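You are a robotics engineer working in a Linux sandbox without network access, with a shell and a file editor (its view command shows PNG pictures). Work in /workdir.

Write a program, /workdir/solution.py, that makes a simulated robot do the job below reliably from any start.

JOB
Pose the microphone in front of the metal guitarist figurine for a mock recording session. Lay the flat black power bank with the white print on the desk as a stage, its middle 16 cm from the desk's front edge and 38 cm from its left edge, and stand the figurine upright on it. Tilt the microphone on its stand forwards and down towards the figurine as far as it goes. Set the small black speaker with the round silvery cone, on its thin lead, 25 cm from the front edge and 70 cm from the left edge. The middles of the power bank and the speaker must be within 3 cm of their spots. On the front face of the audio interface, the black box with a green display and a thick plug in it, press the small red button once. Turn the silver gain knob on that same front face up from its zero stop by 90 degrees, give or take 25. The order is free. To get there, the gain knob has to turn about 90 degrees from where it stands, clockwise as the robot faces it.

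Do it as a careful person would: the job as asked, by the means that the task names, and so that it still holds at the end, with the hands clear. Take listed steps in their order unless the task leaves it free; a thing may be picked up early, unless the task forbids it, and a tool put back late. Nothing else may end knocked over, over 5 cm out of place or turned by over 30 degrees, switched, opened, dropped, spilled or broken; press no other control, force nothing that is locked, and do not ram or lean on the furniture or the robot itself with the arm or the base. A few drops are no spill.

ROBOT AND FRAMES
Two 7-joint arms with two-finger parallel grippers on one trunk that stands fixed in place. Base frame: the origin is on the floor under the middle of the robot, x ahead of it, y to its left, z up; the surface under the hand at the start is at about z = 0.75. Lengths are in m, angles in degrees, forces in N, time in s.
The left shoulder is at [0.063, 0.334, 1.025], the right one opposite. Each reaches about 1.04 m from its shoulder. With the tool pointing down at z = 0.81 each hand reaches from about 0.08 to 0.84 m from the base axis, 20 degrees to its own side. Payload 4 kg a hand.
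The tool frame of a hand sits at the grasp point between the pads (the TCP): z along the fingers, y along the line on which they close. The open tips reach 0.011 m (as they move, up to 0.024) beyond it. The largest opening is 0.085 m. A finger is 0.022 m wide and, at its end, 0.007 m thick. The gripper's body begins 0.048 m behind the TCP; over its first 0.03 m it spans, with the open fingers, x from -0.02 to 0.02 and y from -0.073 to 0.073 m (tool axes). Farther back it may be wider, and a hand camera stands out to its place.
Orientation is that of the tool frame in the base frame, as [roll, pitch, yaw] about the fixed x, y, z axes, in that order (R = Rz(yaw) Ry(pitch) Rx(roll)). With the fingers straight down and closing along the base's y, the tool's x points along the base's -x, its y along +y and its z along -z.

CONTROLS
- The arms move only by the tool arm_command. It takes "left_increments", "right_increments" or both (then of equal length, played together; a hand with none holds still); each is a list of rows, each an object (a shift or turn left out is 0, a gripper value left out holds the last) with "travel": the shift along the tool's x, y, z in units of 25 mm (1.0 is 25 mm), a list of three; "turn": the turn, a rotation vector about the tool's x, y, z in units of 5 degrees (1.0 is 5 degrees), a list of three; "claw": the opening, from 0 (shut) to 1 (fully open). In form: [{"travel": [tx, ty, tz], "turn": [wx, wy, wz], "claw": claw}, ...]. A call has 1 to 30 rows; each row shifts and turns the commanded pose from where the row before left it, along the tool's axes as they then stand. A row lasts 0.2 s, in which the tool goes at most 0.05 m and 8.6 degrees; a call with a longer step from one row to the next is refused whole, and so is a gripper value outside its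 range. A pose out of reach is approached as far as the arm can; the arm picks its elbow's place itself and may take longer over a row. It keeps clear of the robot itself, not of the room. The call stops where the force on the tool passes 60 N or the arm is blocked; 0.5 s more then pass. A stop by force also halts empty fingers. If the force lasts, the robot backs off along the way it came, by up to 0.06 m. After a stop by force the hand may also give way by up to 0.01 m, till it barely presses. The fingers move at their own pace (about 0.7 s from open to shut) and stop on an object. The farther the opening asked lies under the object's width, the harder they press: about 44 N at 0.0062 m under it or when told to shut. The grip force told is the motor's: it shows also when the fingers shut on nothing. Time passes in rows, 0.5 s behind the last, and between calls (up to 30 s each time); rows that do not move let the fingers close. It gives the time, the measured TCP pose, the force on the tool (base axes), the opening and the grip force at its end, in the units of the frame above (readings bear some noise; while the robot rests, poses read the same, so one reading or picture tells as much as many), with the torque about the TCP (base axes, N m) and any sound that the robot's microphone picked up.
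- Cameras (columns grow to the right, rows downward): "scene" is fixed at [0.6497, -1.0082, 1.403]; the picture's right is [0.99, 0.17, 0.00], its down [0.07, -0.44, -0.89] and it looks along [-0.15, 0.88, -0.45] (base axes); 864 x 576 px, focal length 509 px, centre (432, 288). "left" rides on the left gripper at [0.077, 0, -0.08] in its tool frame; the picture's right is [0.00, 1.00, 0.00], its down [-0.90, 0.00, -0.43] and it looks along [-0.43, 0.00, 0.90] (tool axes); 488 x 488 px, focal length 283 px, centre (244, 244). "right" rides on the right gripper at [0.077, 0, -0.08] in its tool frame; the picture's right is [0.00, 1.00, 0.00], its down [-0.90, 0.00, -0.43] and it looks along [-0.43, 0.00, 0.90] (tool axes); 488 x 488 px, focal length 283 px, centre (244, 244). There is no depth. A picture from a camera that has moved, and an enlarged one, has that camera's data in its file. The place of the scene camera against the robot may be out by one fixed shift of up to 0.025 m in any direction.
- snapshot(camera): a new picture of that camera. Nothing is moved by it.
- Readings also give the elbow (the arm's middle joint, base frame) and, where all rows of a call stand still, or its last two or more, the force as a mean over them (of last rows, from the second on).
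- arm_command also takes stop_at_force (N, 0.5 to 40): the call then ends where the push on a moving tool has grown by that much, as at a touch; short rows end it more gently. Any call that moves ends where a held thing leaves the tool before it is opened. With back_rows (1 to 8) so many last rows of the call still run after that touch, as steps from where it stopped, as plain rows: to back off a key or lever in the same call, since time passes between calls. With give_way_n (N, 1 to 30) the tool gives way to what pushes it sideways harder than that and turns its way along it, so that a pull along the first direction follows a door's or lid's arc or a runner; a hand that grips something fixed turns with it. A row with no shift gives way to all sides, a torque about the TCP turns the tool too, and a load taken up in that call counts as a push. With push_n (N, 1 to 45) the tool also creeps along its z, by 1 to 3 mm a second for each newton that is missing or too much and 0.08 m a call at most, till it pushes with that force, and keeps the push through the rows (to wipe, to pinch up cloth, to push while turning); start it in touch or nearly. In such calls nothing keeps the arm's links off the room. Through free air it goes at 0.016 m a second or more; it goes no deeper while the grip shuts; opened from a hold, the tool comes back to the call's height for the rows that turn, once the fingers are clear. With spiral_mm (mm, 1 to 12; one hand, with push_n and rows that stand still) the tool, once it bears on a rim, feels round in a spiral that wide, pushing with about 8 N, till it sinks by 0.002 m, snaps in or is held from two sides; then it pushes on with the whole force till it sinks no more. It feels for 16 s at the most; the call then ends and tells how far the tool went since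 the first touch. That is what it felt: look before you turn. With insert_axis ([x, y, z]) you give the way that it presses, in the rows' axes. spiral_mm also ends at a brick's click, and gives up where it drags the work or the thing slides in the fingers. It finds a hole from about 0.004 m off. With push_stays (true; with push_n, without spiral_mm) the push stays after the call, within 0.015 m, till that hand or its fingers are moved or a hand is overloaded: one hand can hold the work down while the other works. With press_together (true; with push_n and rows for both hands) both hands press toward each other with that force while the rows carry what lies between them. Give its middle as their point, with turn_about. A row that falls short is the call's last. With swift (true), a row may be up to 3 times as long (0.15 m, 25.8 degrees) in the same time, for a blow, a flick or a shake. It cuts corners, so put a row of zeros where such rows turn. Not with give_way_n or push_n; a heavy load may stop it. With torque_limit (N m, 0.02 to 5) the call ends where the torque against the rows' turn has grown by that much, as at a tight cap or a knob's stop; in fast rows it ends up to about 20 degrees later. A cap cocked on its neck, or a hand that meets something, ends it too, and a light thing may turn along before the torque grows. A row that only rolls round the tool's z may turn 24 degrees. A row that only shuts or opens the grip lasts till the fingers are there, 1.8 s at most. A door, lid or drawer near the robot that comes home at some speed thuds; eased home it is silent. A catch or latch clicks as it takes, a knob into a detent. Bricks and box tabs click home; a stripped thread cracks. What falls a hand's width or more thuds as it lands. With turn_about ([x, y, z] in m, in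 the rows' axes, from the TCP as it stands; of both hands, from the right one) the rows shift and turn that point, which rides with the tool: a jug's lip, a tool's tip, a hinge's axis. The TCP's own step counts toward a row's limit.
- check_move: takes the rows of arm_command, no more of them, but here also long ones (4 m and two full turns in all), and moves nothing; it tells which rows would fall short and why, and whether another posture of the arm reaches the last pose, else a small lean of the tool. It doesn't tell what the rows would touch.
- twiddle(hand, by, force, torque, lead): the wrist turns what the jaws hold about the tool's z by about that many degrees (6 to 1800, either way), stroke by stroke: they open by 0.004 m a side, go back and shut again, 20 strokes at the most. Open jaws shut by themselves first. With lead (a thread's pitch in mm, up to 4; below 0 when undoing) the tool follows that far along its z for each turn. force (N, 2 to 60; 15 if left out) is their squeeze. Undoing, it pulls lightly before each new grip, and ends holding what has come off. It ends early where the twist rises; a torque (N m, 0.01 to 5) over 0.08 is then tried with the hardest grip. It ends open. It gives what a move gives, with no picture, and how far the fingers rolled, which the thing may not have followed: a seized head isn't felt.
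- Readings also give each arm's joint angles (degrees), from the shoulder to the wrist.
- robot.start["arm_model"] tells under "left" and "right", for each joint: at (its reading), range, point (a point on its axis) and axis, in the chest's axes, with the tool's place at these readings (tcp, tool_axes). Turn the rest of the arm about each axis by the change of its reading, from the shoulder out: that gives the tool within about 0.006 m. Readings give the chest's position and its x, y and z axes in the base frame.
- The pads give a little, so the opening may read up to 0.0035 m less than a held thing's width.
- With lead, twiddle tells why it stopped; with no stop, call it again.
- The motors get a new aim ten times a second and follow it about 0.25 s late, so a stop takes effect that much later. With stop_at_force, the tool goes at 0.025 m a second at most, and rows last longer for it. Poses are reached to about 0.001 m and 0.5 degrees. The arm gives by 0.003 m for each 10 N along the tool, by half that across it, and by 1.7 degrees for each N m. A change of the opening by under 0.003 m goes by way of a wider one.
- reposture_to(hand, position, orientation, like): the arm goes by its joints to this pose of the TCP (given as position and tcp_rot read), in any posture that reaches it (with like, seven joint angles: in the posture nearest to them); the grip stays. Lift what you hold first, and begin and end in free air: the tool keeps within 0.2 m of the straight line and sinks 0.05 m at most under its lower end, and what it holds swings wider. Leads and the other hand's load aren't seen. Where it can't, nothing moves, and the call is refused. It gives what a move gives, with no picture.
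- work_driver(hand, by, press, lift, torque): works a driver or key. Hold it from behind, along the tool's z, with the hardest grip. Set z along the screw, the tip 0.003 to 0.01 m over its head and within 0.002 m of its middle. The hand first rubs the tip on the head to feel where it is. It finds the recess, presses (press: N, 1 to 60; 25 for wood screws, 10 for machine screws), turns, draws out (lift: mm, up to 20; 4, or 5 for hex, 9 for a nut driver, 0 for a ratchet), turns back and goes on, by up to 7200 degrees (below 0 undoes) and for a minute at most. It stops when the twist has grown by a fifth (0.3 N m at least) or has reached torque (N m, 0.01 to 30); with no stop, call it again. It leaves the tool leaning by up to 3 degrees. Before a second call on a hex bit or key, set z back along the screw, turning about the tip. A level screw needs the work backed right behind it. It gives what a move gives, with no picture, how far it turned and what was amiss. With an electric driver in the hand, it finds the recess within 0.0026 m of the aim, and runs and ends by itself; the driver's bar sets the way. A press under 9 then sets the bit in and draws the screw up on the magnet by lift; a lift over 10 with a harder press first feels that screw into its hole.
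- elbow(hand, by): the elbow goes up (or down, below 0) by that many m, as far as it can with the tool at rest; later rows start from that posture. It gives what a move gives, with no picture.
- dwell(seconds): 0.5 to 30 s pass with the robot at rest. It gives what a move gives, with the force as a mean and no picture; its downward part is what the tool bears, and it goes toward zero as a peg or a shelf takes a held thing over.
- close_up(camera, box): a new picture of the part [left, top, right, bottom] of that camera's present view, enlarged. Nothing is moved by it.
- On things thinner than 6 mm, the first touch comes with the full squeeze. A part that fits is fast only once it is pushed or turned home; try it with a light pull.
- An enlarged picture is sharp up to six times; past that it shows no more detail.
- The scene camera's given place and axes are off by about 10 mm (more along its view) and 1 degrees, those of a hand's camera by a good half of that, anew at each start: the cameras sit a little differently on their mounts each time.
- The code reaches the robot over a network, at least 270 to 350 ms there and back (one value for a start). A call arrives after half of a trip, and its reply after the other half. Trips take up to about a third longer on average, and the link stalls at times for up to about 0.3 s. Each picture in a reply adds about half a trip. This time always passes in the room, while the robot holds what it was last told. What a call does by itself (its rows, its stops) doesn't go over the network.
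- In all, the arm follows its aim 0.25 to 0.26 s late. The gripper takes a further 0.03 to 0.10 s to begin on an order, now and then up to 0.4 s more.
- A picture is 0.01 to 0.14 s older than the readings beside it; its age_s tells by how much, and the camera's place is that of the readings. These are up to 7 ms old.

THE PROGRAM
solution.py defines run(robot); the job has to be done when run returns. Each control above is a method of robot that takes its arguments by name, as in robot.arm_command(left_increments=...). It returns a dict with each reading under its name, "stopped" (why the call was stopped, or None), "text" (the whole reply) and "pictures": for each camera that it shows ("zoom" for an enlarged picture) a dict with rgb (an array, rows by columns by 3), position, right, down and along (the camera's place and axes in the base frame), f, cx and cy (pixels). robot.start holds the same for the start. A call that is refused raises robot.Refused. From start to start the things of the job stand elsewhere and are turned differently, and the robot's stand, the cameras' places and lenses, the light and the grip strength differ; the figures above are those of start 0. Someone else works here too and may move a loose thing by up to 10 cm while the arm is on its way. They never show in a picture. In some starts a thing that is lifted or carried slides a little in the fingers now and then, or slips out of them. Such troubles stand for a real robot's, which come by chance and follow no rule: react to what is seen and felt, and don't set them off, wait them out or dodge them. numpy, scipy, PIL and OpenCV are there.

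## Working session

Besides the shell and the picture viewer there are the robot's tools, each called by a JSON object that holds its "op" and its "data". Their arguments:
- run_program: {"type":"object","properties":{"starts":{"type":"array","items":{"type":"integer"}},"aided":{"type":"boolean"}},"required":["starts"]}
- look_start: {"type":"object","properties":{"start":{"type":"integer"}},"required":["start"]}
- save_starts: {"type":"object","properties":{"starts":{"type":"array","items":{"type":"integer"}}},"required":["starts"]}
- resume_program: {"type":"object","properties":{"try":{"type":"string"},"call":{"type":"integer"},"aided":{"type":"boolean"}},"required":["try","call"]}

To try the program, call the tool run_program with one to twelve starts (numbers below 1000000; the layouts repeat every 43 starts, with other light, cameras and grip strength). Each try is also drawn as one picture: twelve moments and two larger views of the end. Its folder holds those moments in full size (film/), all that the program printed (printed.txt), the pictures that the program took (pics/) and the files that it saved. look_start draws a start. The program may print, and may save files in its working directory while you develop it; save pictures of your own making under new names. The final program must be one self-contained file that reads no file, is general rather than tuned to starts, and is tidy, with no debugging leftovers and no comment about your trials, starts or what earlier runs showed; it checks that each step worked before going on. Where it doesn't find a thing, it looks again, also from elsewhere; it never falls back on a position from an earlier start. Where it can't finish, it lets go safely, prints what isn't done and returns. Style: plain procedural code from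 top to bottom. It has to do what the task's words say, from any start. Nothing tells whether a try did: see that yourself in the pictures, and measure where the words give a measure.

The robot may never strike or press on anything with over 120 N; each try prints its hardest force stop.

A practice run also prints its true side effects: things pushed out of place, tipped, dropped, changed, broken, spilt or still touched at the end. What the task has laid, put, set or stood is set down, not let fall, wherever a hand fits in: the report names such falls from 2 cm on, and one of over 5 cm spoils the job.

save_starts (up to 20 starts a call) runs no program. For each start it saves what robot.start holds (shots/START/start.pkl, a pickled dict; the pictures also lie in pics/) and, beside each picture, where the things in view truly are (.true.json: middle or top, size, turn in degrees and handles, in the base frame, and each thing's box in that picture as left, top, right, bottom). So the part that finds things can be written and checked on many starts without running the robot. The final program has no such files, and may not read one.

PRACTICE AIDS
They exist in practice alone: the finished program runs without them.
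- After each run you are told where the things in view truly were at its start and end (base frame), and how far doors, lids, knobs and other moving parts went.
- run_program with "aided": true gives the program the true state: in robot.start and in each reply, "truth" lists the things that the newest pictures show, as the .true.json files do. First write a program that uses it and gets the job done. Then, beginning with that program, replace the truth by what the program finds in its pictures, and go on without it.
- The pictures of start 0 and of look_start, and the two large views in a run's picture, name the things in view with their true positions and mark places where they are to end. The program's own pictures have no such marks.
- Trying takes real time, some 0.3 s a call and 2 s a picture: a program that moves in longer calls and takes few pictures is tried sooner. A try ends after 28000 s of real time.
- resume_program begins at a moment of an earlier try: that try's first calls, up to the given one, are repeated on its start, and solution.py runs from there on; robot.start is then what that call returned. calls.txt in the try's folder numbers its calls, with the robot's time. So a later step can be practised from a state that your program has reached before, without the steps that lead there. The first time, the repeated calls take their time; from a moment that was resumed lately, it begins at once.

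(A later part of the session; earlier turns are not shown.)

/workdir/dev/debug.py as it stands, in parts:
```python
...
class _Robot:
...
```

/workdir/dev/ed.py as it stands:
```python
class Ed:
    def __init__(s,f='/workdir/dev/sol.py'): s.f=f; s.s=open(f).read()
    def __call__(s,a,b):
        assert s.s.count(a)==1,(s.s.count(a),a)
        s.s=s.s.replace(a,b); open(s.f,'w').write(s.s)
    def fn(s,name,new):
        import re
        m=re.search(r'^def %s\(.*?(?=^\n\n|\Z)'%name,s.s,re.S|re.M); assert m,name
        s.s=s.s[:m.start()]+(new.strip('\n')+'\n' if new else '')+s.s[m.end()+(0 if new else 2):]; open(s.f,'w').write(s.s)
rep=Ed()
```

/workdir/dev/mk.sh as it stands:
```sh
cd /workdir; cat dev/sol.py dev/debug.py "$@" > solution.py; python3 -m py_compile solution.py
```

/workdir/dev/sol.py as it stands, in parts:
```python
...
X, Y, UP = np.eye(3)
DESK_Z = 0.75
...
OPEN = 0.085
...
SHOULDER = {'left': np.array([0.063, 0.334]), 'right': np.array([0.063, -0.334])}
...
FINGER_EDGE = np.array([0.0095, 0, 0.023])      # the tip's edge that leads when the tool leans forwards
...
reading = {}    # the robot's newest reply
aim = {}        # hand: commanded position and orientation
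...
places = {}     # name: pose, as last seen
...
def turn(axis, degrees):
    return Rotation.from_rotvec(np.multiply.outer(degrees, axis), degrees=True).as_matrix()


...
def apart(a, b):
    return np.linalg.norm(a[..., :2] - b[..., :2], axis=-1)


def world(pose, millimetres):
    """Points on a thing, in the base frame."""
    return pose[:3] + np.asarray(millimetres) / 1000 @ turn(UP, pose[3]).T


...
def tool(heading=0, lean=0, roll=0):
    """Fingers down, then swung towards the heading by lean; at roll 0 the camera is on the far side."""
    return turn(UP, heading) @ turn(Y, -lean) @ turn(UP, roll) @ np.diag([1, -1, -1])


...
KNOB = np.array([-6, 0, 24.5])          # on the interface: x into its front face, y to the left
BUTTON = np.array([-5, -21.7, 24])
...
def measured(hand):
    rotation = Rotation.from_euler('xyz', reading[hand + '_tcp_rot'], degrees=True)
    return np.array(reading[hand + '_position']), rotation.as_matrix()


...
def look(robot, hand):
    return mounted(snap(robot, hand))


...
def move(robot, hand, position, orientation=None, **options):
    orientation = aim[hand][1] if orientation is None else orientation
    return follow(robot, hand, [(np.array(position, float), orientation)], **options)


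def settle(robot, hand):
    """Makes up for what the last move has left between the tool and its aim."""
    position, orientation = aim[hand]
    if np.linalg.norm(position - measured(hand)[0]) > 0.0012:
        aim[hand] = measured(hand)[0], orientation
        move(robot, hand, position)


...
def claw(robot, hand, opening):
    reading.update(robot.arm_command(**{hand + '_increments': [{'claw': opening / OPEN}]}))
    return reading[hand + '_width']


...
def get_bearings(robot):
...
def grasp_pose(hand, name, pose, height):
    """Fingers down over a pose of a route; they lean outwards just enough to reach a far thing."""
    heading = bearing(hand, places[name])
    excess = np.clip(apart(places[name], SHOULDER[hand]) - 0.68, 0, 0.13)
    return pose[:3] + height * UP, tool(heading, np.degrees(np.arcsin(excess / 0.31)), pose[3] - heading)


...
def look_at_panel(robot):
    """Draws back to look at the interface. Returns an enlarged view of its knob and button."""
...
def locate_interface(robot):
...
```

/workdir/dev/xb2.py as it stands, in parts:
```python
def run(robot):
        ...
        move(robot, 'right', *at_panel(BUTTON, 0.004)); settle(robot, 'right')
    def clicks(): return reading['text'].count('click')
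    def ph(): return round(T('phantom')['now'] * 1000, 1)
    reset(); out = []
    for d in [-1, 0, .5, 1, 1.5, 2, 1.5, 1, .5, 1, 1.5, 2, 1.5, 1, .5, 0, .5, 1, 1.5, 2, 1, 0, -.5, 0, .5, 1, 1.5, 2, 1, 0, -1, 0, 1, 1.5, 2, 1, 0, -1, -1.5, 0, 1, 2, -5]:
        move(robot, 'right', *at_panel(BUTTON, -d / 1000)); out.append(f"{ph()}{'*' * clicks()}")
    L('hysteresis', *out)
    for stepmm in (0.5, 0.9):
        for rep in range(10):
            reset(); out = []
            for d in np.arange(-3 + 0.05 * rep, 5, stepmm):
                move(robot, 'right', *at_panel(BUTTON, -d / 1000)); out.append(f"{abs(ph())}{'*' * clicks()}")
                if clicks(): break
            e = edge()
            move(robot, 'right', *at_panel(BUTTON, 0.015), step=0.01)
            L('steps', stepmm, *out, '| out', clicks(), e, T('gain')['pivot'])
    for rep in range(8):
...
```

```bash
cd /workdir/dev; cat > e7.py <<'EOF'
from ed import rep
rep("""# The TCP's height over a thing's foot to grip it and to look at it, its width, the openings to pass round it and to
# grip it, how high over the desk it is carried and how far in a row. The figurine is taken by the brim of its hat.
GRASPS = {'power bank': dict(height=0.021, view=0.25, width=0.066, opening=OPEN, grip=0.054, lift=0.018, pace=0.018),
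          'figurine': dict(height=0.181, view=0.25, width=0.0275, opening=0.07, grip=0.0225, lift=0.034, pace=0.008),
          'speaker': dict(height=0.027, view=0.14, width=0.031, opening=0.052, grip=0.019, lift=0.015, pace=0.018)}
""","""LIFT = 0.016                    # things are carried this low, so that a fall does them no harm
# The TCP's height over a thing's foot to grip it and to look at it, its width, the openings to pass round it and to
# grip it, and how far it is carried in a row. The figurine is taken by the brim of its hat.
GRASPS = {'power bank': dict(height=0.021, view=0.25, width=0.066, opening=OPEN, grip=0.054, pace=0.018),
          'figurine': dict(height=0.181, view=0.25, width=0.0275, opening=0.07, grip=0.0225, pace=0.01),
          'speaker': dict(height=0.027, view=0.14, width=0.031, opening=0.052, grip=0.019, pace=0.018)}
""")
rep("""    return np.linspace(np.r_[start[:3], roll], np.r_[goal[:3], roll + swing], count)
""","""    route = np.linspace(np.r_[start[:3], roll], np.r_[goal[:3], roll + swing], count)
    route[:, 2] = np.maximum(*[np.interp(apart(route, end), (0.1, 0.115), (end[2], DESK_Z)) for end in (start, goal)])
    return route
""")
rep('''"""The poses of the thing's foot on its way to the goal, each with the tool's roll for its yaw."""''','''"""The places on the ground that the thing passes on its way to the goal, each with the tool's roll."""''')
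rep("""    grasp = GRASPS[name]
    poses = [grasp_pose(hand, name, pose, DESK_Z - pose[2] + grasp['height'] + grasp['lift']) for pose in route]
""","""    poses = [grasp_pose(hand, name, pose, GRASPS[name]['height'] + LIFT) for pose in route]
""")
rep("Takes the held thing along the route, low over the desk, or back","Takes the held thing along the route, and back")
EOF
python3 e7.py
cat > x_geo.py <<'EOF'

def run(robot):
    R = _Robot(robot); reading.update(robot.start)
    S = open('stat.txt', 'w')
    def W(*a): print(*a, file=S, flush=True)
    get_bearings(R)
    def T(n): return [t for t in reading['truth'] if t['name'].startswith(n)][0]
    locate_interface(robot); claw(robot, 'right', 0); look_at_panel(robot); look(robot, 'right')
    def true():
        ax = T('gain')['axis']; return np.r_[T('gain')['pivot'][:2], 0.75, np.degrees(np.arctan2(ax[1], ax[0]))]
    W('bias', places['interface'] - true())
    V = dict(base={}, side=dict(y=-3.5), one=dict(open=0.024, pt=(0.0095, 0.0155, 0.022)), yawp=dict(yaw=18, pt=(0.0095, 0.007, 0.023)), yawm=dict(yaw=-12, pt=(0.0095, -0.007, 0.023)),
             r90=dict(roll=90, y=-4, pt=(0, 0.007, 0.023)), r35=dict(roll=35, pt=(0.0095, 0.007, 0.023)), up=dict(z=2.2), down=dict(z=-2.2), lean=dict(lean=57))
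    V['one']['pt'] = (0.0095, -0.0155, 0.022)
    def pose(g, d):
        p = places['interface']
        lean = g.get('lean', np.interp(apart(world(p, KNOB), SHOULDER['right']), (0.8, 0.98), (36, 50)))
        O = tool(p[3] + g.get('yaw', 0), lean, g.get('roll', 0))
        return world(p, BUTTON + (d, g.get('y', 0), g.get('z', 0))) - O @ np.array(g.get('pt', FINGER_EDGE)), O
    names = list(V); np.random.default_rng(int(places['interface'][0] * 1e7)).shuffle(names)
    for n in names:
        g = V[n]
        try:
            places['interface'] = true()
            move(robot, 'right', aim['right'][0] + (-0.03, 0, 0.03))
            p, O = pose(g, -35); move(robot, 'right', p + 0.03 * UP, O); claw(robot, 'right', g.get('open', 0))
            move(robot, 'right', *pose(g, -12), step=0.01)
            d = 3.0
            for rep in range(6):
                places['interface'] = p0 = true()
                move(robot, 'right', *pose(g, d - 7), step=0.004); settle(robot, 'right')
                move(robot, 'right', *pose(g, d), step=0.004); c = reading['text'].count('click'); ph = T('phantom')['now'] * 1000
                p, O = measured('right'); e = ((p + O @ np.array(g.get('pt', FINGER_EDGE)) - world(p0, BUTTON)) @ turn(UP, p0[3]) * 1000).round(1)
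                F = reading['right_contact_force']
                move(robot, 'right', *pose(g, -12)); c2 = reading['text'].count('click')
                W('G', n, c + c2, c2, 'd %.1f ph %.1f' % (d, ph), e, F, ((true() - p0) * (1000, 1000, 0, 1)).round(1))
                if c + c2 < 2: d += min(1.5, 2.9 - ph) if ph < 2.7 else -0.1
        except Trouble as e:
            W('G', n, 9, str(e)[:70]); move(robot, 'right', aim['right'][0] - 0.02 * X)
EOF
sh mk.sh dev/x_geo.py
```

```text
(no output)
```

{"op": "run_program", "data": {"starts": [44,45,49,50,56,62], "aided": true}}

```text
start 44: the program ran to its end; ended at 360 s after 255 calls; force stops 0; side effects: none; picture: runs/024_start44/film.png
truly, at the start (base frame, m): power bank middle [0.411, -0.012, 0.76], turned -90.0 degrees; desk front strip top [0.405, -0.3, 0.75], turned -90.0 degrees; guitarist figurine middle [0.452, -0.163, 0.839], turned -147.0 degrees; microphone middle [0.806, 0.195, 1.135], turned to -20.0 degrees (shut -25.0, open 25.0); gain knob middle [0.891, -0.103, 0.774], turned to 0.0 degrees (shut 0.0, open 270.0); small speaker middle [0.622, -0.339, 0.758], turned 106.0 degrees
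truly, at the end (base frame, m): power bank middle [0.411, -0.012, 0.76], turned -90.0 degrees; desk front strip top [0.405, -0.3, 0.75], turned -90.0 degrees; guitarist figurine middle [0.452, -0.163, 0.839], turned -147.0 degrees; microphone middle [0.806, 0.195, 1.135], turned to -20.0 degrees (shut -25.0, open 25.0); phantom power button middle [0.937, -0.125, 0.774], slid to -0.0 (shut 0.0, open 0.003); gain knob middle [0.928, -0.104, 0.774], turned to 1.0 degrees (shut 0.0, open 270.0); small speaker middle [0.622, -0.339, 0.758], turned 106.0 degrees; coiled thin wire middle [0.881, -0.173, 0.752]; tangled thin wire middle [0.883, -0.187, 0.754]; tangled thin wire middle [0.924, -0.187, 0.755]; microphone plug middle [0.904, -0.064, 0.774], turned -79.0 degrees; thin wire middle [0.865, -0.198, 0.752]; thin wire middle [0.964, -0.19, 0.751]; audio interface middle [0.99, -0.089, 0.773], turned -79.0 degrees; adapter cord middle [0.825, -0.197, 0.76]; volume knob middle [0.98, -0.069, 0.802], turned to 0.0 degrees (shut 0.0, open 270.0)
truly, parts that move: microphone turns from -25 (shut) to 25 (open) degrees: -20 at the start, -20 to -20 on the way, -20 at the end; gain knob turns from 0 (shut) to 270 (open) degrees: 0 at the start, 0 to 1 on the way, 1 at the end; head thumb screw turns from 0 (shut) to 180 (open) degrees: 0 at the start, 0 to 0 on the way, 0 at the end; microphone pole slides from 0 (shut) to 60 (open) mm: -0 at the start, -0 to -0 on the way, -0 at the end; mute button slides from 0 (shut) to 3 (open) mm: -0 at the start, -0 to -0 on the way, -0 at the end; space key slides from 0 (shut) to 4 (open) mm: -0 at the start, -0 to -0 on the way, -0 at the end; left alt key slides from 0 (shut) to 4 (open) mm: -0 at the start, -0 to -0 on the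 way, -0 at the end; system key slides from 0 (shut) to 4 (open) mm: -0 at the start, -0 to -0 on the way, -0 at the end

start 45: the program ran to its end; ended at 359 s after 263 calls; force stops 0; side effects: strap roll tipped; picture: runs/024_start45/film.png
truly, at the start (base frame, m): power bank middle [0.382, 0.151, 0.76], turned -90.0 degrees; desk front strip top [0.405, -0.35, 0.75], turned -90.0 degrees; guitarist figurine middle [0.418, -0.131, 0.839], turned -22.0 degrees; microphone middle [0.806, 0.145, 1.135], turned to -20.0 degrees (shut -25.0, open 25.0); gain knob middle [0.891, -0.153, 0.774], turned to 0.0 degrees (shut 0.0, open 270.0); small speaker middle [0.638, -0.435, 0.758], turned 33.0 degrees
truly, at the end (base frame, m): power bank middle [0.382, 0.151, 0.76], turned -90.0 degrees; desk front strip top [0.405, -0.35, 0.75], turned -90.0 degrees; guitarist figurine middle [0.418, -0.131, 0.839], turned -22.0 degrees; microphone middle [0.806, 0.145, 1.135], turned to -20.0 degrees (shut -25.0, open 25.0); phantom power button middle [0.943, -0.172, 0.774], slid to -0.0 (shut 0.0, open 0.003); gain knob middle [0.932, -0.152, 0.774], turned to 1.3 degrees (shut 0.0, open 270.0); small speaker middle [0.638, -0.435, 0.758], turned 33.0 degrees; coiled thin wire middle [0.881, -0.223, 0.752]; tangled thin wire middle [0.883, -0.236, 0.754]; microphone plug middle [0.903, -0.115, 0.774], turned -73.0 degrees; thin wire middle [0.964, -0.24, 0.751]; thin wire middle [0.865, -0.248, 0.752]; audio interface middle [0.992, -0.13, 0.773], turned -72.0 degrees; volume knob middle [0.979, -0.111, 0.802], turned to 0.0 degrees (shut 0.0, open 270.0); black power adapter middle [0.891, -0.292, 0.789], turned -93.0 degrees; adapter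 cord middle [0.825, -0.247, 0.76]
truly, parts that move: microphone turns from -25 (shut) to 25 (open) degrees: -20 at the start, -20 to -20 on the way, -20 at the end; gain knob turns from 0 (shut) to 270 (open) degrees: 0 at the start, 0 to 1.9 on the way, 1.3 at the end; head thumb screw turns from 0 (shut) to 180 (open) degrees: 0 at the start, 0 to 0 on the way, 0 at the end; microphone pole slides from 0 (shut) to 60 (open) mm: -0 at the start, -0 to -0 on the way, -0 at the end; mute button slides from 0 (shut) to 3 (open) mm: -0 at the start, -0 to -0 on the way, -0 at the end; left alt key slides from 0 (shut) to 4 (open) mm: -0 at the start, -0 to -0 on the way, -0 at the end; system key slides from 0 (shut) to 4 (open) mm: -0 at the start, -0 to -0 on the way, -0 at the end; left control key slides from 0 (shut) to 4 (open) mm: -0 at the start, -0 to -0 on the way, -0 at the end

start 49: the program ran to its end; ended at 349 s after 267 calls; force stops 0; side effects: none; picture: runs/024_start49/film.png
truly, at the start (base frame, m): power bank middle [0.403, -0.016, 0.76], turned -90.0 degrees; desk front strip top [0.405, -0.3, 0.75], turned -90.0 degrees; guitarist figurine middle [0.43, -0.147, 0.839], turned -124.0 degrees; microphone middle [0.806, 0.195, 1.135], turned to -20.0 degrees (shut -25.0, open 25.0); phantom power button middle [0.899, -0.124, 0.774], slid to -0.0 (shut 0.0, open 0.003); gain knob middle [0.891, -0.103, 0.774], turned to 0.0 degrees (shut 0.0, open 270.0); small speaker middle [0.68, -0.197, 0.758], turned 145.0 degrees
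truly, at the end (base frame, m): power bank middle [0.403, -0.016, 0.76], turned -90.0 degrees; desk front strip top [0.405, -0.3, 0.75], turned -90.0 degrees; guitarist figurine middle [0.43, -0.147, 0.839], turned -124.0 degrees; microphone middle [0.806, 0.195, 1.135], turned to -20.0 degrees (shut -25.0, open 25.0); phantom power button middle [0.948, -0.123, 0.774], slid to -0.0 (shut 0.0, open 0.003); gain knob middle [0.941, -0.102, 0.774], turned to 0.2 degrees (shut 0.0, open 270.0); small speaker middle [0.68, -0.197, 0.758], turned 145.0 degrees; coiled thin wire middle [0.881, -0.173, 0.752]; tangled thin wire middle [0.922, -0.186, 0.755]; tangled thin wire middle [0.883, -0.186, 0.754]; microphone plug middle [0.918, -0.061, 0.773], turned -81.0 degrees; thin wire middle [0.964, -0.19, 0.751]; thin wire middle [0.865, -0.198, 0.752]; audio interface middle [1.003, -0.089, 0.773], turned -81.0 degrees; volume knob middle [0.994, -0.069, 0.802], turned to 0.0 degrees (shut 0.0, open 270.0); adapter cord middle [0.825, -0.197, 0.76]
truly, parts that move: microphone turns from -25 (shut) to 25 (open) degrees: -20 at the start, -20 to -20 on the way, -20 at the end; phantom power button slides from 0 (shut) to 3 (open) mm: -0 at the start, -0 to 3 on the way, -0 at the end; gain knob turns from 0 (shut) to 270 (open) degrees: 0 at the start, 0 to 0.2 on the way, 0.2 at the end; head thumb screw turns from 0 (shut) to 180 (open) degrees: 0 at the start, 0 to 0 on the way, 0 at the end; microphone pole slides from 0 (shut) to 60 (open) mm: -0 at the start, -0 to -0 on the way, -0 at the end; mute button slides from 0 (shut) to 3 (open) mm: -0 at the start, -0 to -0 on the way, -0 at the end; system key slides from 0 (shut) to 4 (open) mm: -0 at the start, -0 to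 -0 on the way, -0 at the end; left control key slides from 0 (shut) to 4 (open) mm: -0 at the start, -0 to -0 on the way, -0 at the end

start 50: the program ran to its end; ended at 377 s after 269 calls; force stops 0; side effects: none; picture: runs/024_start50/film.png
truly, at the start (base frame, m): power bank middle [0.413, 0.176, 0.76], turned -90.0 degrees; desk front strip top [0.355, -0.25, 0.75], turned -90.0 degrees; guitarist figurine middle [0.366, -0.09, 0.839], turned -112.0 degrees; microphone middle [0.756, 0.245, 1.135], turned to -20.0 degrees (shut -25.0, open 25.0); gain knob middle [0.841, -0.053, 0.774], turned to 0.0 degrees (shut 0.0, open 270.0); small speaker middle [0.573, -0.274, 0.758], turned -73.0 degrees
truly, at the end (base frame, m): power bank middle [0.413, 0.176, 0.76], turned -90.0 degrees; desk front strip top [0.355, -0.25, 0.75], turned -90.0 degrees; guitarist figurine middle [0.366, -0.09, 0.839], turned -112.0 degrees; microphone middle [0.756, 0.245, 1.135], turned to -20.0 degrees (shut -25.0, open 25.0); phantom power button middle [0.881, -0.07, 0.774], slid to -0.0 (shut 0.0, open 0.003); gain knob middle [0.87, -0.051, 0.774], turned to 0.3 degrees (shut 0.0, open 270.0); small speaker middle [0.573, -0.274, 0.758], turned -73.0 degrees; coiled thin wire middle [0.832, -0.123, 0.752]; tangled thin wire middle [0.833, -0.136, 0.754]; tangled thin wire middle [0.872, -0.135, 0.755]; thin wire middle [0.815, -0.148, 0.752]; thin wire middle [0.914, -0.14, 0.751]; microphone plug middle [0.841, -0.013, 0.774], turned -74.0 degrees; adapter cord middle [0.775, -0.147, 0.76]; black power adapter middle [0.841, -0.192, 0.789], turned -93.0 degrees; audio interface middle [0.93, -0.029, 0.773], turned -72.0 degrees
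truly, parts that move: microphone turns from -25 (shut) to 25 (open) degrees: -20 at the start, -20 to -20 on the way, -20 at the end; gain knob turns from 0 (shut) to 270 (open) degrees: 0 at the start, 0 to 0.3 on the way, 0.3 at the end; head thumb screw turns from 0 (shut) to 180 (open) degrees: 0 at the start, 0 to 0 on the way, 0 at the end; microphone pole slides from 0 (shut) to 60 (open) mm: -0 at the start, -0 to -0 on the way, -0 at the end; mute button slides from 0 (shut) to 3 (open) mm: -0 at the start, -0 to -0 on the way, -0 at the end; space key slides from 0 (shut) to 4 (open) mm: -0 at the start, -0 to -0 on the way, -0 at the end; phantom power button slides from 0 (shut) to 3 (open) mm: -0 at the start, -0 to 3 on the way, -0 at the end; right alt key slides from 0 (shut) to 4 (open) mm: -0 at the start, -0 to -0 on the way, -0 at the end

start 56: the program ran to its end; ended at 353 s after 266 calls; force stops 0; side effects: none; picture: runs/024_start56/film.png
truly, at the start (base frame, m): power bank middle [0.4, 0.149, 0.76], turned -90.0 degrees; desk front strip top [0.405, -0.25, 0.75], turned -90.0 degrees; guitarist figurine middle [0.396, 0.041, 0.839], turned -48.0 degrees; microphone middle [0.806, 0.245, 1.135], turned to -20.0 degrees (shut -25.0, open 25.0); gain knob middle [0.891, -0.053, 0.774], turned to 0.0 degrees (shut 0.0, open 270.0); small speaker middle [0.57, -0.339, 0.758], turned 7.0 degrees
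truly, at the end (base frame, m): power bank middle [0.4, 0.149, 0.76], turned -90.0 degrees; desk front strip top [0.405, -0.25, 0.75], turned -90.0 degrees; guitarist figurine middle [0.396, 0.041, 0.839], turned -48.0 degrees; microphone middle [0.806, 0.245, 1.135], turned to -20.0 degrees (shut -25.0, open 25.0); phantom power button middle [0.942, -0.079, 0.774], slid to -0.0 (shut 0.0, open 0.003); gain knob middle [0.934, -0.058, 0.774], turned to 2.1 degrees (shut 0.0, open 270.0); small speaker middle [0.57, -0.339, 0.758], turned 7.0 degrees; coiled thin wire middle [0.881, -0.123, 0.752]; tangled thin wire middle [0.922, -0.135, 0.755]; tangled thin wire middle [0.883, -0.137, 0.754]; microphone plug middle [0.911, -0.016, 0.773], turned -82.0 degrees; thin wire middle [0.865, -0.148, 0.752]; thin wire middle [0.964, -0.14, 0.751]; adapter cord middle [0.825, -0.147, 0.76]; audio interface middle [0.996, -0.044, 0.773], turned -80.0 degrees; barrel plug middle [0.797, -0.078, 0.754], turned -80.0 degrees
truly, parts that move: microphone turns from -25 (shut) to 25 (open) degrees: -20 at the start, -20 to -20 on the way, -20 at the end; gain knob turns from 0 (shut) to 270 (open) degrees: 0 at the start, 0 to 2.1 on the way, 2.1 at the end; head thumb screw turns from 0 (shut) to 180 (open) degrees: 0 at the start, 0 to 0 on the way, 0 at the end; microphone pole slides from 0 (shut) to 60 (open) mm: -0 at the start, -0 to -0 on the way, -0 at the end; mute button slides from 0 (shut) to 3 (open) mm: -0 at the start, -0 to -0 on the way, -0 at the end; space key slides from 0 (shut) to 4 (open) mm: -0 at the start, -0 to -0 on the way, -0 at the end; right alt key slides from 0 (shut) to 4 (open) mm: -0 at the start, -0 to -0 on the way, -0 at the end; left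 control key slides from 0 (shut) to 4 (open) mm: -0 at the start, -0 to -0 on the way, -0 at the end

start 62: the program ran to its end; ended at 371 s after 272 calls; force stops 0; side effects: none; picture: runs/024_start62/film.png
truly, at the start (base frame, m): power bank middle [0.345, 0.127, 0.76], turned -90.0 degrees; desk front strip top [0.355, -0.25, 0.75], turned -90.0 degrees; guitarist figurine middle [0.387, -0.037, 0.839], turned 145.0 degrees; microphone middle [0.756, 0.245, 1.135], turned to -20.0 degrees (shut -25.0, open 25.0); gain knob middle [0.841, -0.053, 0.774], turned to 0.0 degrees (shut 0.0, open 270.0); small speaker middle [0.584, -0.129, 0.758], turned -160.0 degrees
truly, at the end (base frame, m): power bank middle [0.345, 0.127, 0.76], turned -90.0 degrees; guitarist figurine middle [0.387, -0.037, 0.839], turned 145.0 degrees; phantom power button middle [0.884, -0.077, 0.774], slid to -0.0 (shut 0.0, open 0.003); gain knob middle [0.872, -0.058, 0.774], turned to 56.1 degrees (shut 0.0, open 270.0); small speaker middle [0.584, -0.129, 0.758], turned -160.0 degrees; coiled thin wire middle [0.831, -0.123, 0.752]; tangled thin wire middle [0.872, -0.136, 0.755]; tangled thin wire middle [0.833, -0.137, 0.754]; thin wire middle [0.815, -0.149, 0.752]; thin wire middle [0.914, -0.14, 0.751]; microphone plug middle [0.843, -0.02, 0.774], turned -72.0 degrees; black power adapter middle [0.84, -0.196, 0.789], turned -87.0 degrees; adapter cord middle [0.774, -0.156, 0.759]; audio interface middle [0.932, -0.034, 0.773], turned -71.0 degrees; barrel plug middle [0.748, -0.085, 0.755], turned -83.0 degrees; volume knob middle [0.919, -0.016, 0.802], turned to 0.0 degrees (shut 0.0, open 270.0)
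truly, parts that move: microphone turns from -25 (shut) to 25 (open) degrees: -20 at the start, -20 to -20 on the way, -20 at the end; gain knob turns from 0 (shut) to 270 (open) degrees: 0 at the start, 0 to 58.3 on the way, 56.1 at the end; head thumb screw turns from 0 (shut) to 180 (open) degrees: 0 at the start, 0 to 0 on the way, 0 at the end; microphone pole slides from 0 (shut) to 60 (open) mm: -0 at the start, -0 to -0 on the way, -0 at the end; mute button slides from 0 (shut) to 3 (open) mm: -0 at the start, -0 to -0 on the way, -0 at the end; space key slides from 0 (shut) to 4 (open) mm: -0 at the start, -0 to -0 on the way, -0 at the end; phantom power button slides from 0 (shut) to 3 (open) mm: -0 at the start, -0 to 3 on the way, -0 at the end; left control key slides from 0 (shut) to 4 (open) mm: -0 at the start, -0 to -0 on the way, -0 at the end
```

```bash
cd /workdir/runs; for v in base side one yawp yawm r90 r35 up down lean; do echo -n "$v: "; for r in 024*; do grep "^G $v " $r/stat.txt | awk '{printf "%s", $3}'; echo -n " "; done; echo; done; grep -h bias 024*/stat.txt; grep -h -E "^G [a-z0-9]* [2-9] " 024*/stat.txt | sort | cut -c1-120 | head -50
```

```text
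base: 111111 121123 112422 121112 151212 111132 
side: 111111 111111 111111 111111 121102 111111 
one: 111121 111112 111111 111111 111111 111111 
yawp: 111111 011111 111111 011111 111111 011111 
yawm: 111111 121111 011111 011111 011111 111111 
r90: 001111 011111 011111 011411 011111 001111 
r35: 011111 011111 011211 001111 101111 110212 
up: 111111 111111 111111 111111 111111 111111 
down: 111211 112112 212121 111311 111111 111111 
lean: 221241 111121 112112 121113 441511 211111 
bias [ 5.25323991e-04  6.47345478e-05  0.00000000e+00 -7.68433843e-02]
bias [ 0.00107236  0.00020689  0.         -0.03382967]
bias [ 0.00113742  0.00057557  0.         -0.47457953]
bias [ 2.74650223e-04  1.05713308e-03  0.00000000e+00 -3.70200296e-01]
bias [ 4.42734863e-04  1.84249239e-04  0.00000000e+00 -3.11980751e-01]
bias [ 6.15856758e-04  1.15240169e-04  0.00000000e+00 -5.46753798e-01]
G base 2 0 d 2.9 ph 2.5 [ 1.3  0.8 -1.4] [-3.4, 0.0, 2.4] [0. 0. 0. 0.]
G base 2 0 d 3.2 ph 1.1 [ 4.6 -0.3  4.6] [-2.6, -1.5, 4.1] [2.  0.  0.  0.6]
G base 2 0 d 3.4 ph -0.0 [ 3.   0.1 -1.9] [1.1, -0.1, -0.8] [11.   3.   0.   3.1]
G base 2 0 d 3.4 ph 2.9 [2.7 0.5 1.6] [-3.2, -0.3, 1.4] [ 1.  -1.   0.   0.6]
G base 2 0 d 3.5 ph 0.6 [ 1.9  3.1 -0.6] [-1.9, 1.5, 0.4] [ 5.  -2.   0.  -5.7]
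G base 2 0 d 3.5 ph 2.6 [ 2.1  0.4 -1.1] [-4.2, -1.9, 0.1] [0. 1. 0. 0.]
G base 2 0 d 3.7 ph 1.0 [ 2.7  1.1 -1.7] [-1.5, 0.8, 0.0] [ 6.  -1.   0.  -6.3]
G base 2 0 d 3.7 ph 2.9 [ 3.2 -0.2  3.1] [-3.8, -1.0, 4.2] [1.  0.  0.  0.6]
G base 2 0 d 3.7 ph 3.0 [ 4.5 -0.6  4.2] [-3.9, -1.0, 3.3] [1. 1. 0. 0.]
G base 2 0 d 4.0 ph -0.0 [ 3.6  0.1 -0.3] [0.2, 0.3, -0.5] [8.  3.  0.  2.3]
G base 3 0 d 3.2 ph 2.1 [ 4.7 -0.   4.4] [-2.6, -1.6, 3.7] [2. 1. 0. 0.]
G base 3 0 d 3.5 ph 2.3 [2.6 1.8 0.2] [-3.2, 0.3, 1.1] [ 2.  -1.   0.   0.5]
G base 4 0 d 3.7 ph 2.0 [2.7 0.6 0.4] [-3.5, -0.3, 1.1] [ 2.  -2.   0.   1.1]
G base 5 1 d 2.9 ph 0.5 [3.6 2.5 0.7] [-2.1, 0.0, 1.3] [ 4.   1.   0.  -2.4]
G down 2 0 d 2.7 ph -0.0 [ 3.3 -0.3 -1.9] [0.3, 0.3, -0.6] [ 8.  -1.   0.  -6.3]
G down 2 0 d 3.0 ph -0.0 [ 3.2  0.4 -0.8] [-0.6, -0.5, -0.2] [ 6.   5.   0.  -5.8]
G down 2 0 d 3.1 ph 2.8 [ 2.  -0.5 -2.6] [-3.7, -1.0, 1.2] [0.  0.  0.  0.6]
G down 2 0 d 3.3 ph -0.0 [ 2.3  1.1 -1.8] [-0.7, 0.9, -0.2] [ 5.   0.   0.  -2.9]
G down 2 0 d 4.0 ph 0.8 [ 3.4  0.7 -1.7] [-1.1, 0.3, 0.6] [ 5.   1.   0.  -2.9]
G down 2 0 d 4.1 ph -0.0 [ 4.3 -1.3 -2.3] [0.4, 0.6, 1.0] [8.  2.  0.  2.9]
G down 3 0 d 4.4 ph 2.2 [ 3.2 -0.3 -5.1] [-2.4, 0.5, 0.7] [1. 0. 0. 0.]
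G lean 2 0 d 2.8 ph 2.9 [2.6 0.1 0.2] [-3.3, -0.9, 1.7] [1.  0.  0.  0.6]
G lean 2 0 d 2.9 ph 2.8 [ 2.7 -0.5  0.3] [-3.2, -0.8, 1.3] [1. 0. 0. 0.]
G lean 2 0 d 3.0 ph 1.2 [ 3.1  0.8 -0.2] [-1.9, 0.4, -0.3] [ 2.  -1.   0.   1.1]
G lean 2 0 d 3.0 ph 2.4 [ 2.1 -0.1 -0.5] [-3.3, -0.9, 0.9] [1. 0. 0. 0.]
G lean 2 0 d 3.0 ph 2.8 [2.9 0.1 0.8] [-3.4, -0.9, 1.2] [1.  0.  0.  0.6]
G lean 2 0 d 3.3 ph 0.4 [ 2.8 -3.1 -1.4] [-1.0, -1.4, -0.5] [ 3.   5.   0.  -0.6]
G lean 2 0 d 3.5 ph 3.0 [2.8 0.2 1.5] [-3.8, -1.0, 2.3] [1. 0. 0. 0.]
G lean 2 0 d 4.1 ph 3.0 [2.7 0.4 0.7] [-4.3, 0.0, 1.3] [1.  0.  0.  0.6]
G lean 3 0 d 3.2 ph 2.1 [2.  0.2 0.1] [-3.2, -1.1, 0.1] [ 1.  -1.   0.   1.3]
G lean 4 0 d 3.0 ph 1.9 [ 2.3  0.3 -0.3] [-2.7, 0.1, 1.2] [ 1.  -2.   0.   0.6]
G lean 4 0 d 3.0 ph 1.9 [ 3.3  2.  -0.7] [-2.5, 1.1, 0.6] [ 3.   0.   0.  -1.1]
G lean 4 0 d 3.3 ph 2.0 [ 4.1  0.4 -0. ] [-2.7, 0.0, 2.1] [ 3. -2.  0.  0.]
G lean 5 1 d 3.8 ph 1.4 [ 2.8  1.  -0.2] [-2.8, 0.0, 0.3] [ 2.  -1.   0.   0.6]
G one 2 0 d 2.5 ph 2.8 [2.4 0.1 0.3] [-2.9, -1.6, 0.6] [1.  0.  0.  0.6]
G one 2 0 d 2.6 ph 3.0 [1.9 0.3 0.7] [-3.6, -0.2, 1.2] [1. 0. 0. 0.]
G r35 2 0 d 6.0 ph 1.7 [ 4.5  3.  -0.6] [-1.6, 0.7, 0.4] [0. 0. 0. 0.]
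G r35 2 0 d 6.5 ph 1.1 [ 6.2  1.2 -1.6] [-2.0, 1.0, 0.2] [ 2.  -3.   0.   1.8]
G r35 2 1 d 6.6 ph 2.5 [ 4.8  2.  -1.4] [-4.1, 1.9, 0.8] [ 1. -4.  0.  0.]
G r90 4 0 d 5.2 ph 2.4 [ 4.8 -3.4 -0.6] [-3.3, 0.5, 0.9] [1. 0. 0. 0.]
G side 2 0 d 2.9 ph -0.0 [ 3.5 -2.4  0.8] [0.4, 0.3, 0.5] [11.   4.   0.   1.2]
G side 2 0 d 3.9 ph 2.3 [ 3.2 -3.6  0.6] [-3.1, -1.0, 0.6] [2. 0. 0. 0.]
G yawm 2 1 d 3.8 ph 2.2 [ 2.5  0.9 -0.4] [-3.8, 0.1, 1.6] [0. 0. 0. 0.]
```

```bash
cd /workdir/runs; cat > ../dev/geo.py <<'EOF'
import re,sys,glob,numpy as np
D={}
for f in sorted(glob.glob(sys.argv[1]+'*/stat.txt')):
    for l in open(f):
        m=re.match(r'G (\w+) (\d) (\d) d (\S+) ph (\S+) \[([^]]*)\]',l)
        if m: D.setdefault(m[1],[]).append([int(m[2]),float(m[4]),float(m[5])]+[float(x) for x in m[6].split()]+['BAD' in l])
for k,v in D.items():
    v=np.array(v); ok=v[v[:,0]==1]; sh=v[(v[:,0]<2)&(v[:,2]<2.7)&(v[:,2]>0.3)]
    print(k,len(v),'multi',(v[:,0]>1).sum(),'none',(v[:,0]==0).sum(),'bad',int(v[:,6].sum()),'bad1',int(ok[:,6].sum()),'ph',ok[:,2].mean().round(1),'ph-d %.1f+-%.1f'%((sh[:,2]-sh[:,1]).mean(),(sh[:,2]-sh[:,1]).std()),'yz',ok[:,4:6].mean(0).round(1),ok[:,4:6].std(0).round(1))
EOF
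python3 ../dev/geo.py 024
cd ../dev; python3 - <<'EOF'
s=open('x_geo.py').read()
a=s.index("    V = dict(base"); b=s.index("    def pose(g, d)")
s=s[:a]+"""    C = (0.0095, 0.007, 0.023)
    V = dict(up=dict(z=2.2), sideup=dict(y=-3.5, z=1.7), leftup=dict(y=3.5, z=1.7), yawp=dict(yaw=18, pt=C), yawup=dict(yaw=12, pt=C, z=1.7))
    def lit():
        im = look(robot, 'right')['rgb'][200:330, 200:288].astype(int)
        return ((im[..., 0] > 130) & (im[..., 0] > 1.7 * im[..., 1])).sum() > 5
    was = False
"""+s[b:]
s=s.replace("d = 3.0\n","d = 3.6 if 'pt' in g else 3.0\n").replace("range(6)","range(10)")
s=s.replace("""                W('G', n, c + c2, c2,""","""                now = lit(); good = 'OK' if now != was else 'BAD'; was = now
                W('G', n, c + c2, c2,""").replace("(1000, 1000, 0, 1)).round(1))","(1000, 1000, 0, 1)).round(1), good, now)").replace("(36, 50)","(33, 48)")
open('x_geo2.py','w').write(s)
EOF
sh mk.sh dev/x_geo2.py
```

```text
r90 36 multi 1 none 8 bad 0 bad1 0 ph 2.5 ph-d -3.0+-0.6 yz [-3.7  0.3] [0.8 0.8]
r35 36 multi 3 none 7 bad 0 bad1 0 ph 2.3 ph-d -2.9+-1.2 yz [0.7 0.1] [1.1 0.9]
yawm 36 multi 1 none 3 bad 0 bad1 0 ph 2.6 ph-d -1.8+-0.7 yz [0.2 0.2] [0.7 0.7]
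side 36 multi 2 none 1 bad 0 bad1 0 ph 2.8 ph-d -0.7+-0.4 yz [-3.3  0.3] [0.6 0.7]
down 36 multi 7 none 0 bad 0 bad1 0 ph 2.7 ph-d -1.4+-0.9 yz [ 0.2 -2.3] [0.7 0.7]
lean 36 multi 13 none 0 bad 0 bad1 0 ph 2.6 ph-d -0.8+-0.4 yz [0.2 0.1] [0.5 0.7]
one 36 multi 2 none 0 bad 0 bad1 0 ph 2.9 ph-d -0.6+-0.3 yz [0.2 0.4] [0.6 0.7]
yawp 36 multi 0 none 3 bad 0 bad1 0 ph 2.5 ph-d -2.5+-1.4 yz [-0.1  0.3] [0.8 0.8]
up 36 multi 0 none 0 bad 0 bad1 0 ph 2.6 ph-d -1.2+-0.7 yz [0.3 2.6] [0.7 1. ]
base 36 multi 14 none 0 bad 0 bad1 0 ph 2.7 ph-d -0.8+-0.2 yz [0.2 0.2] [0.5 0.6]
```

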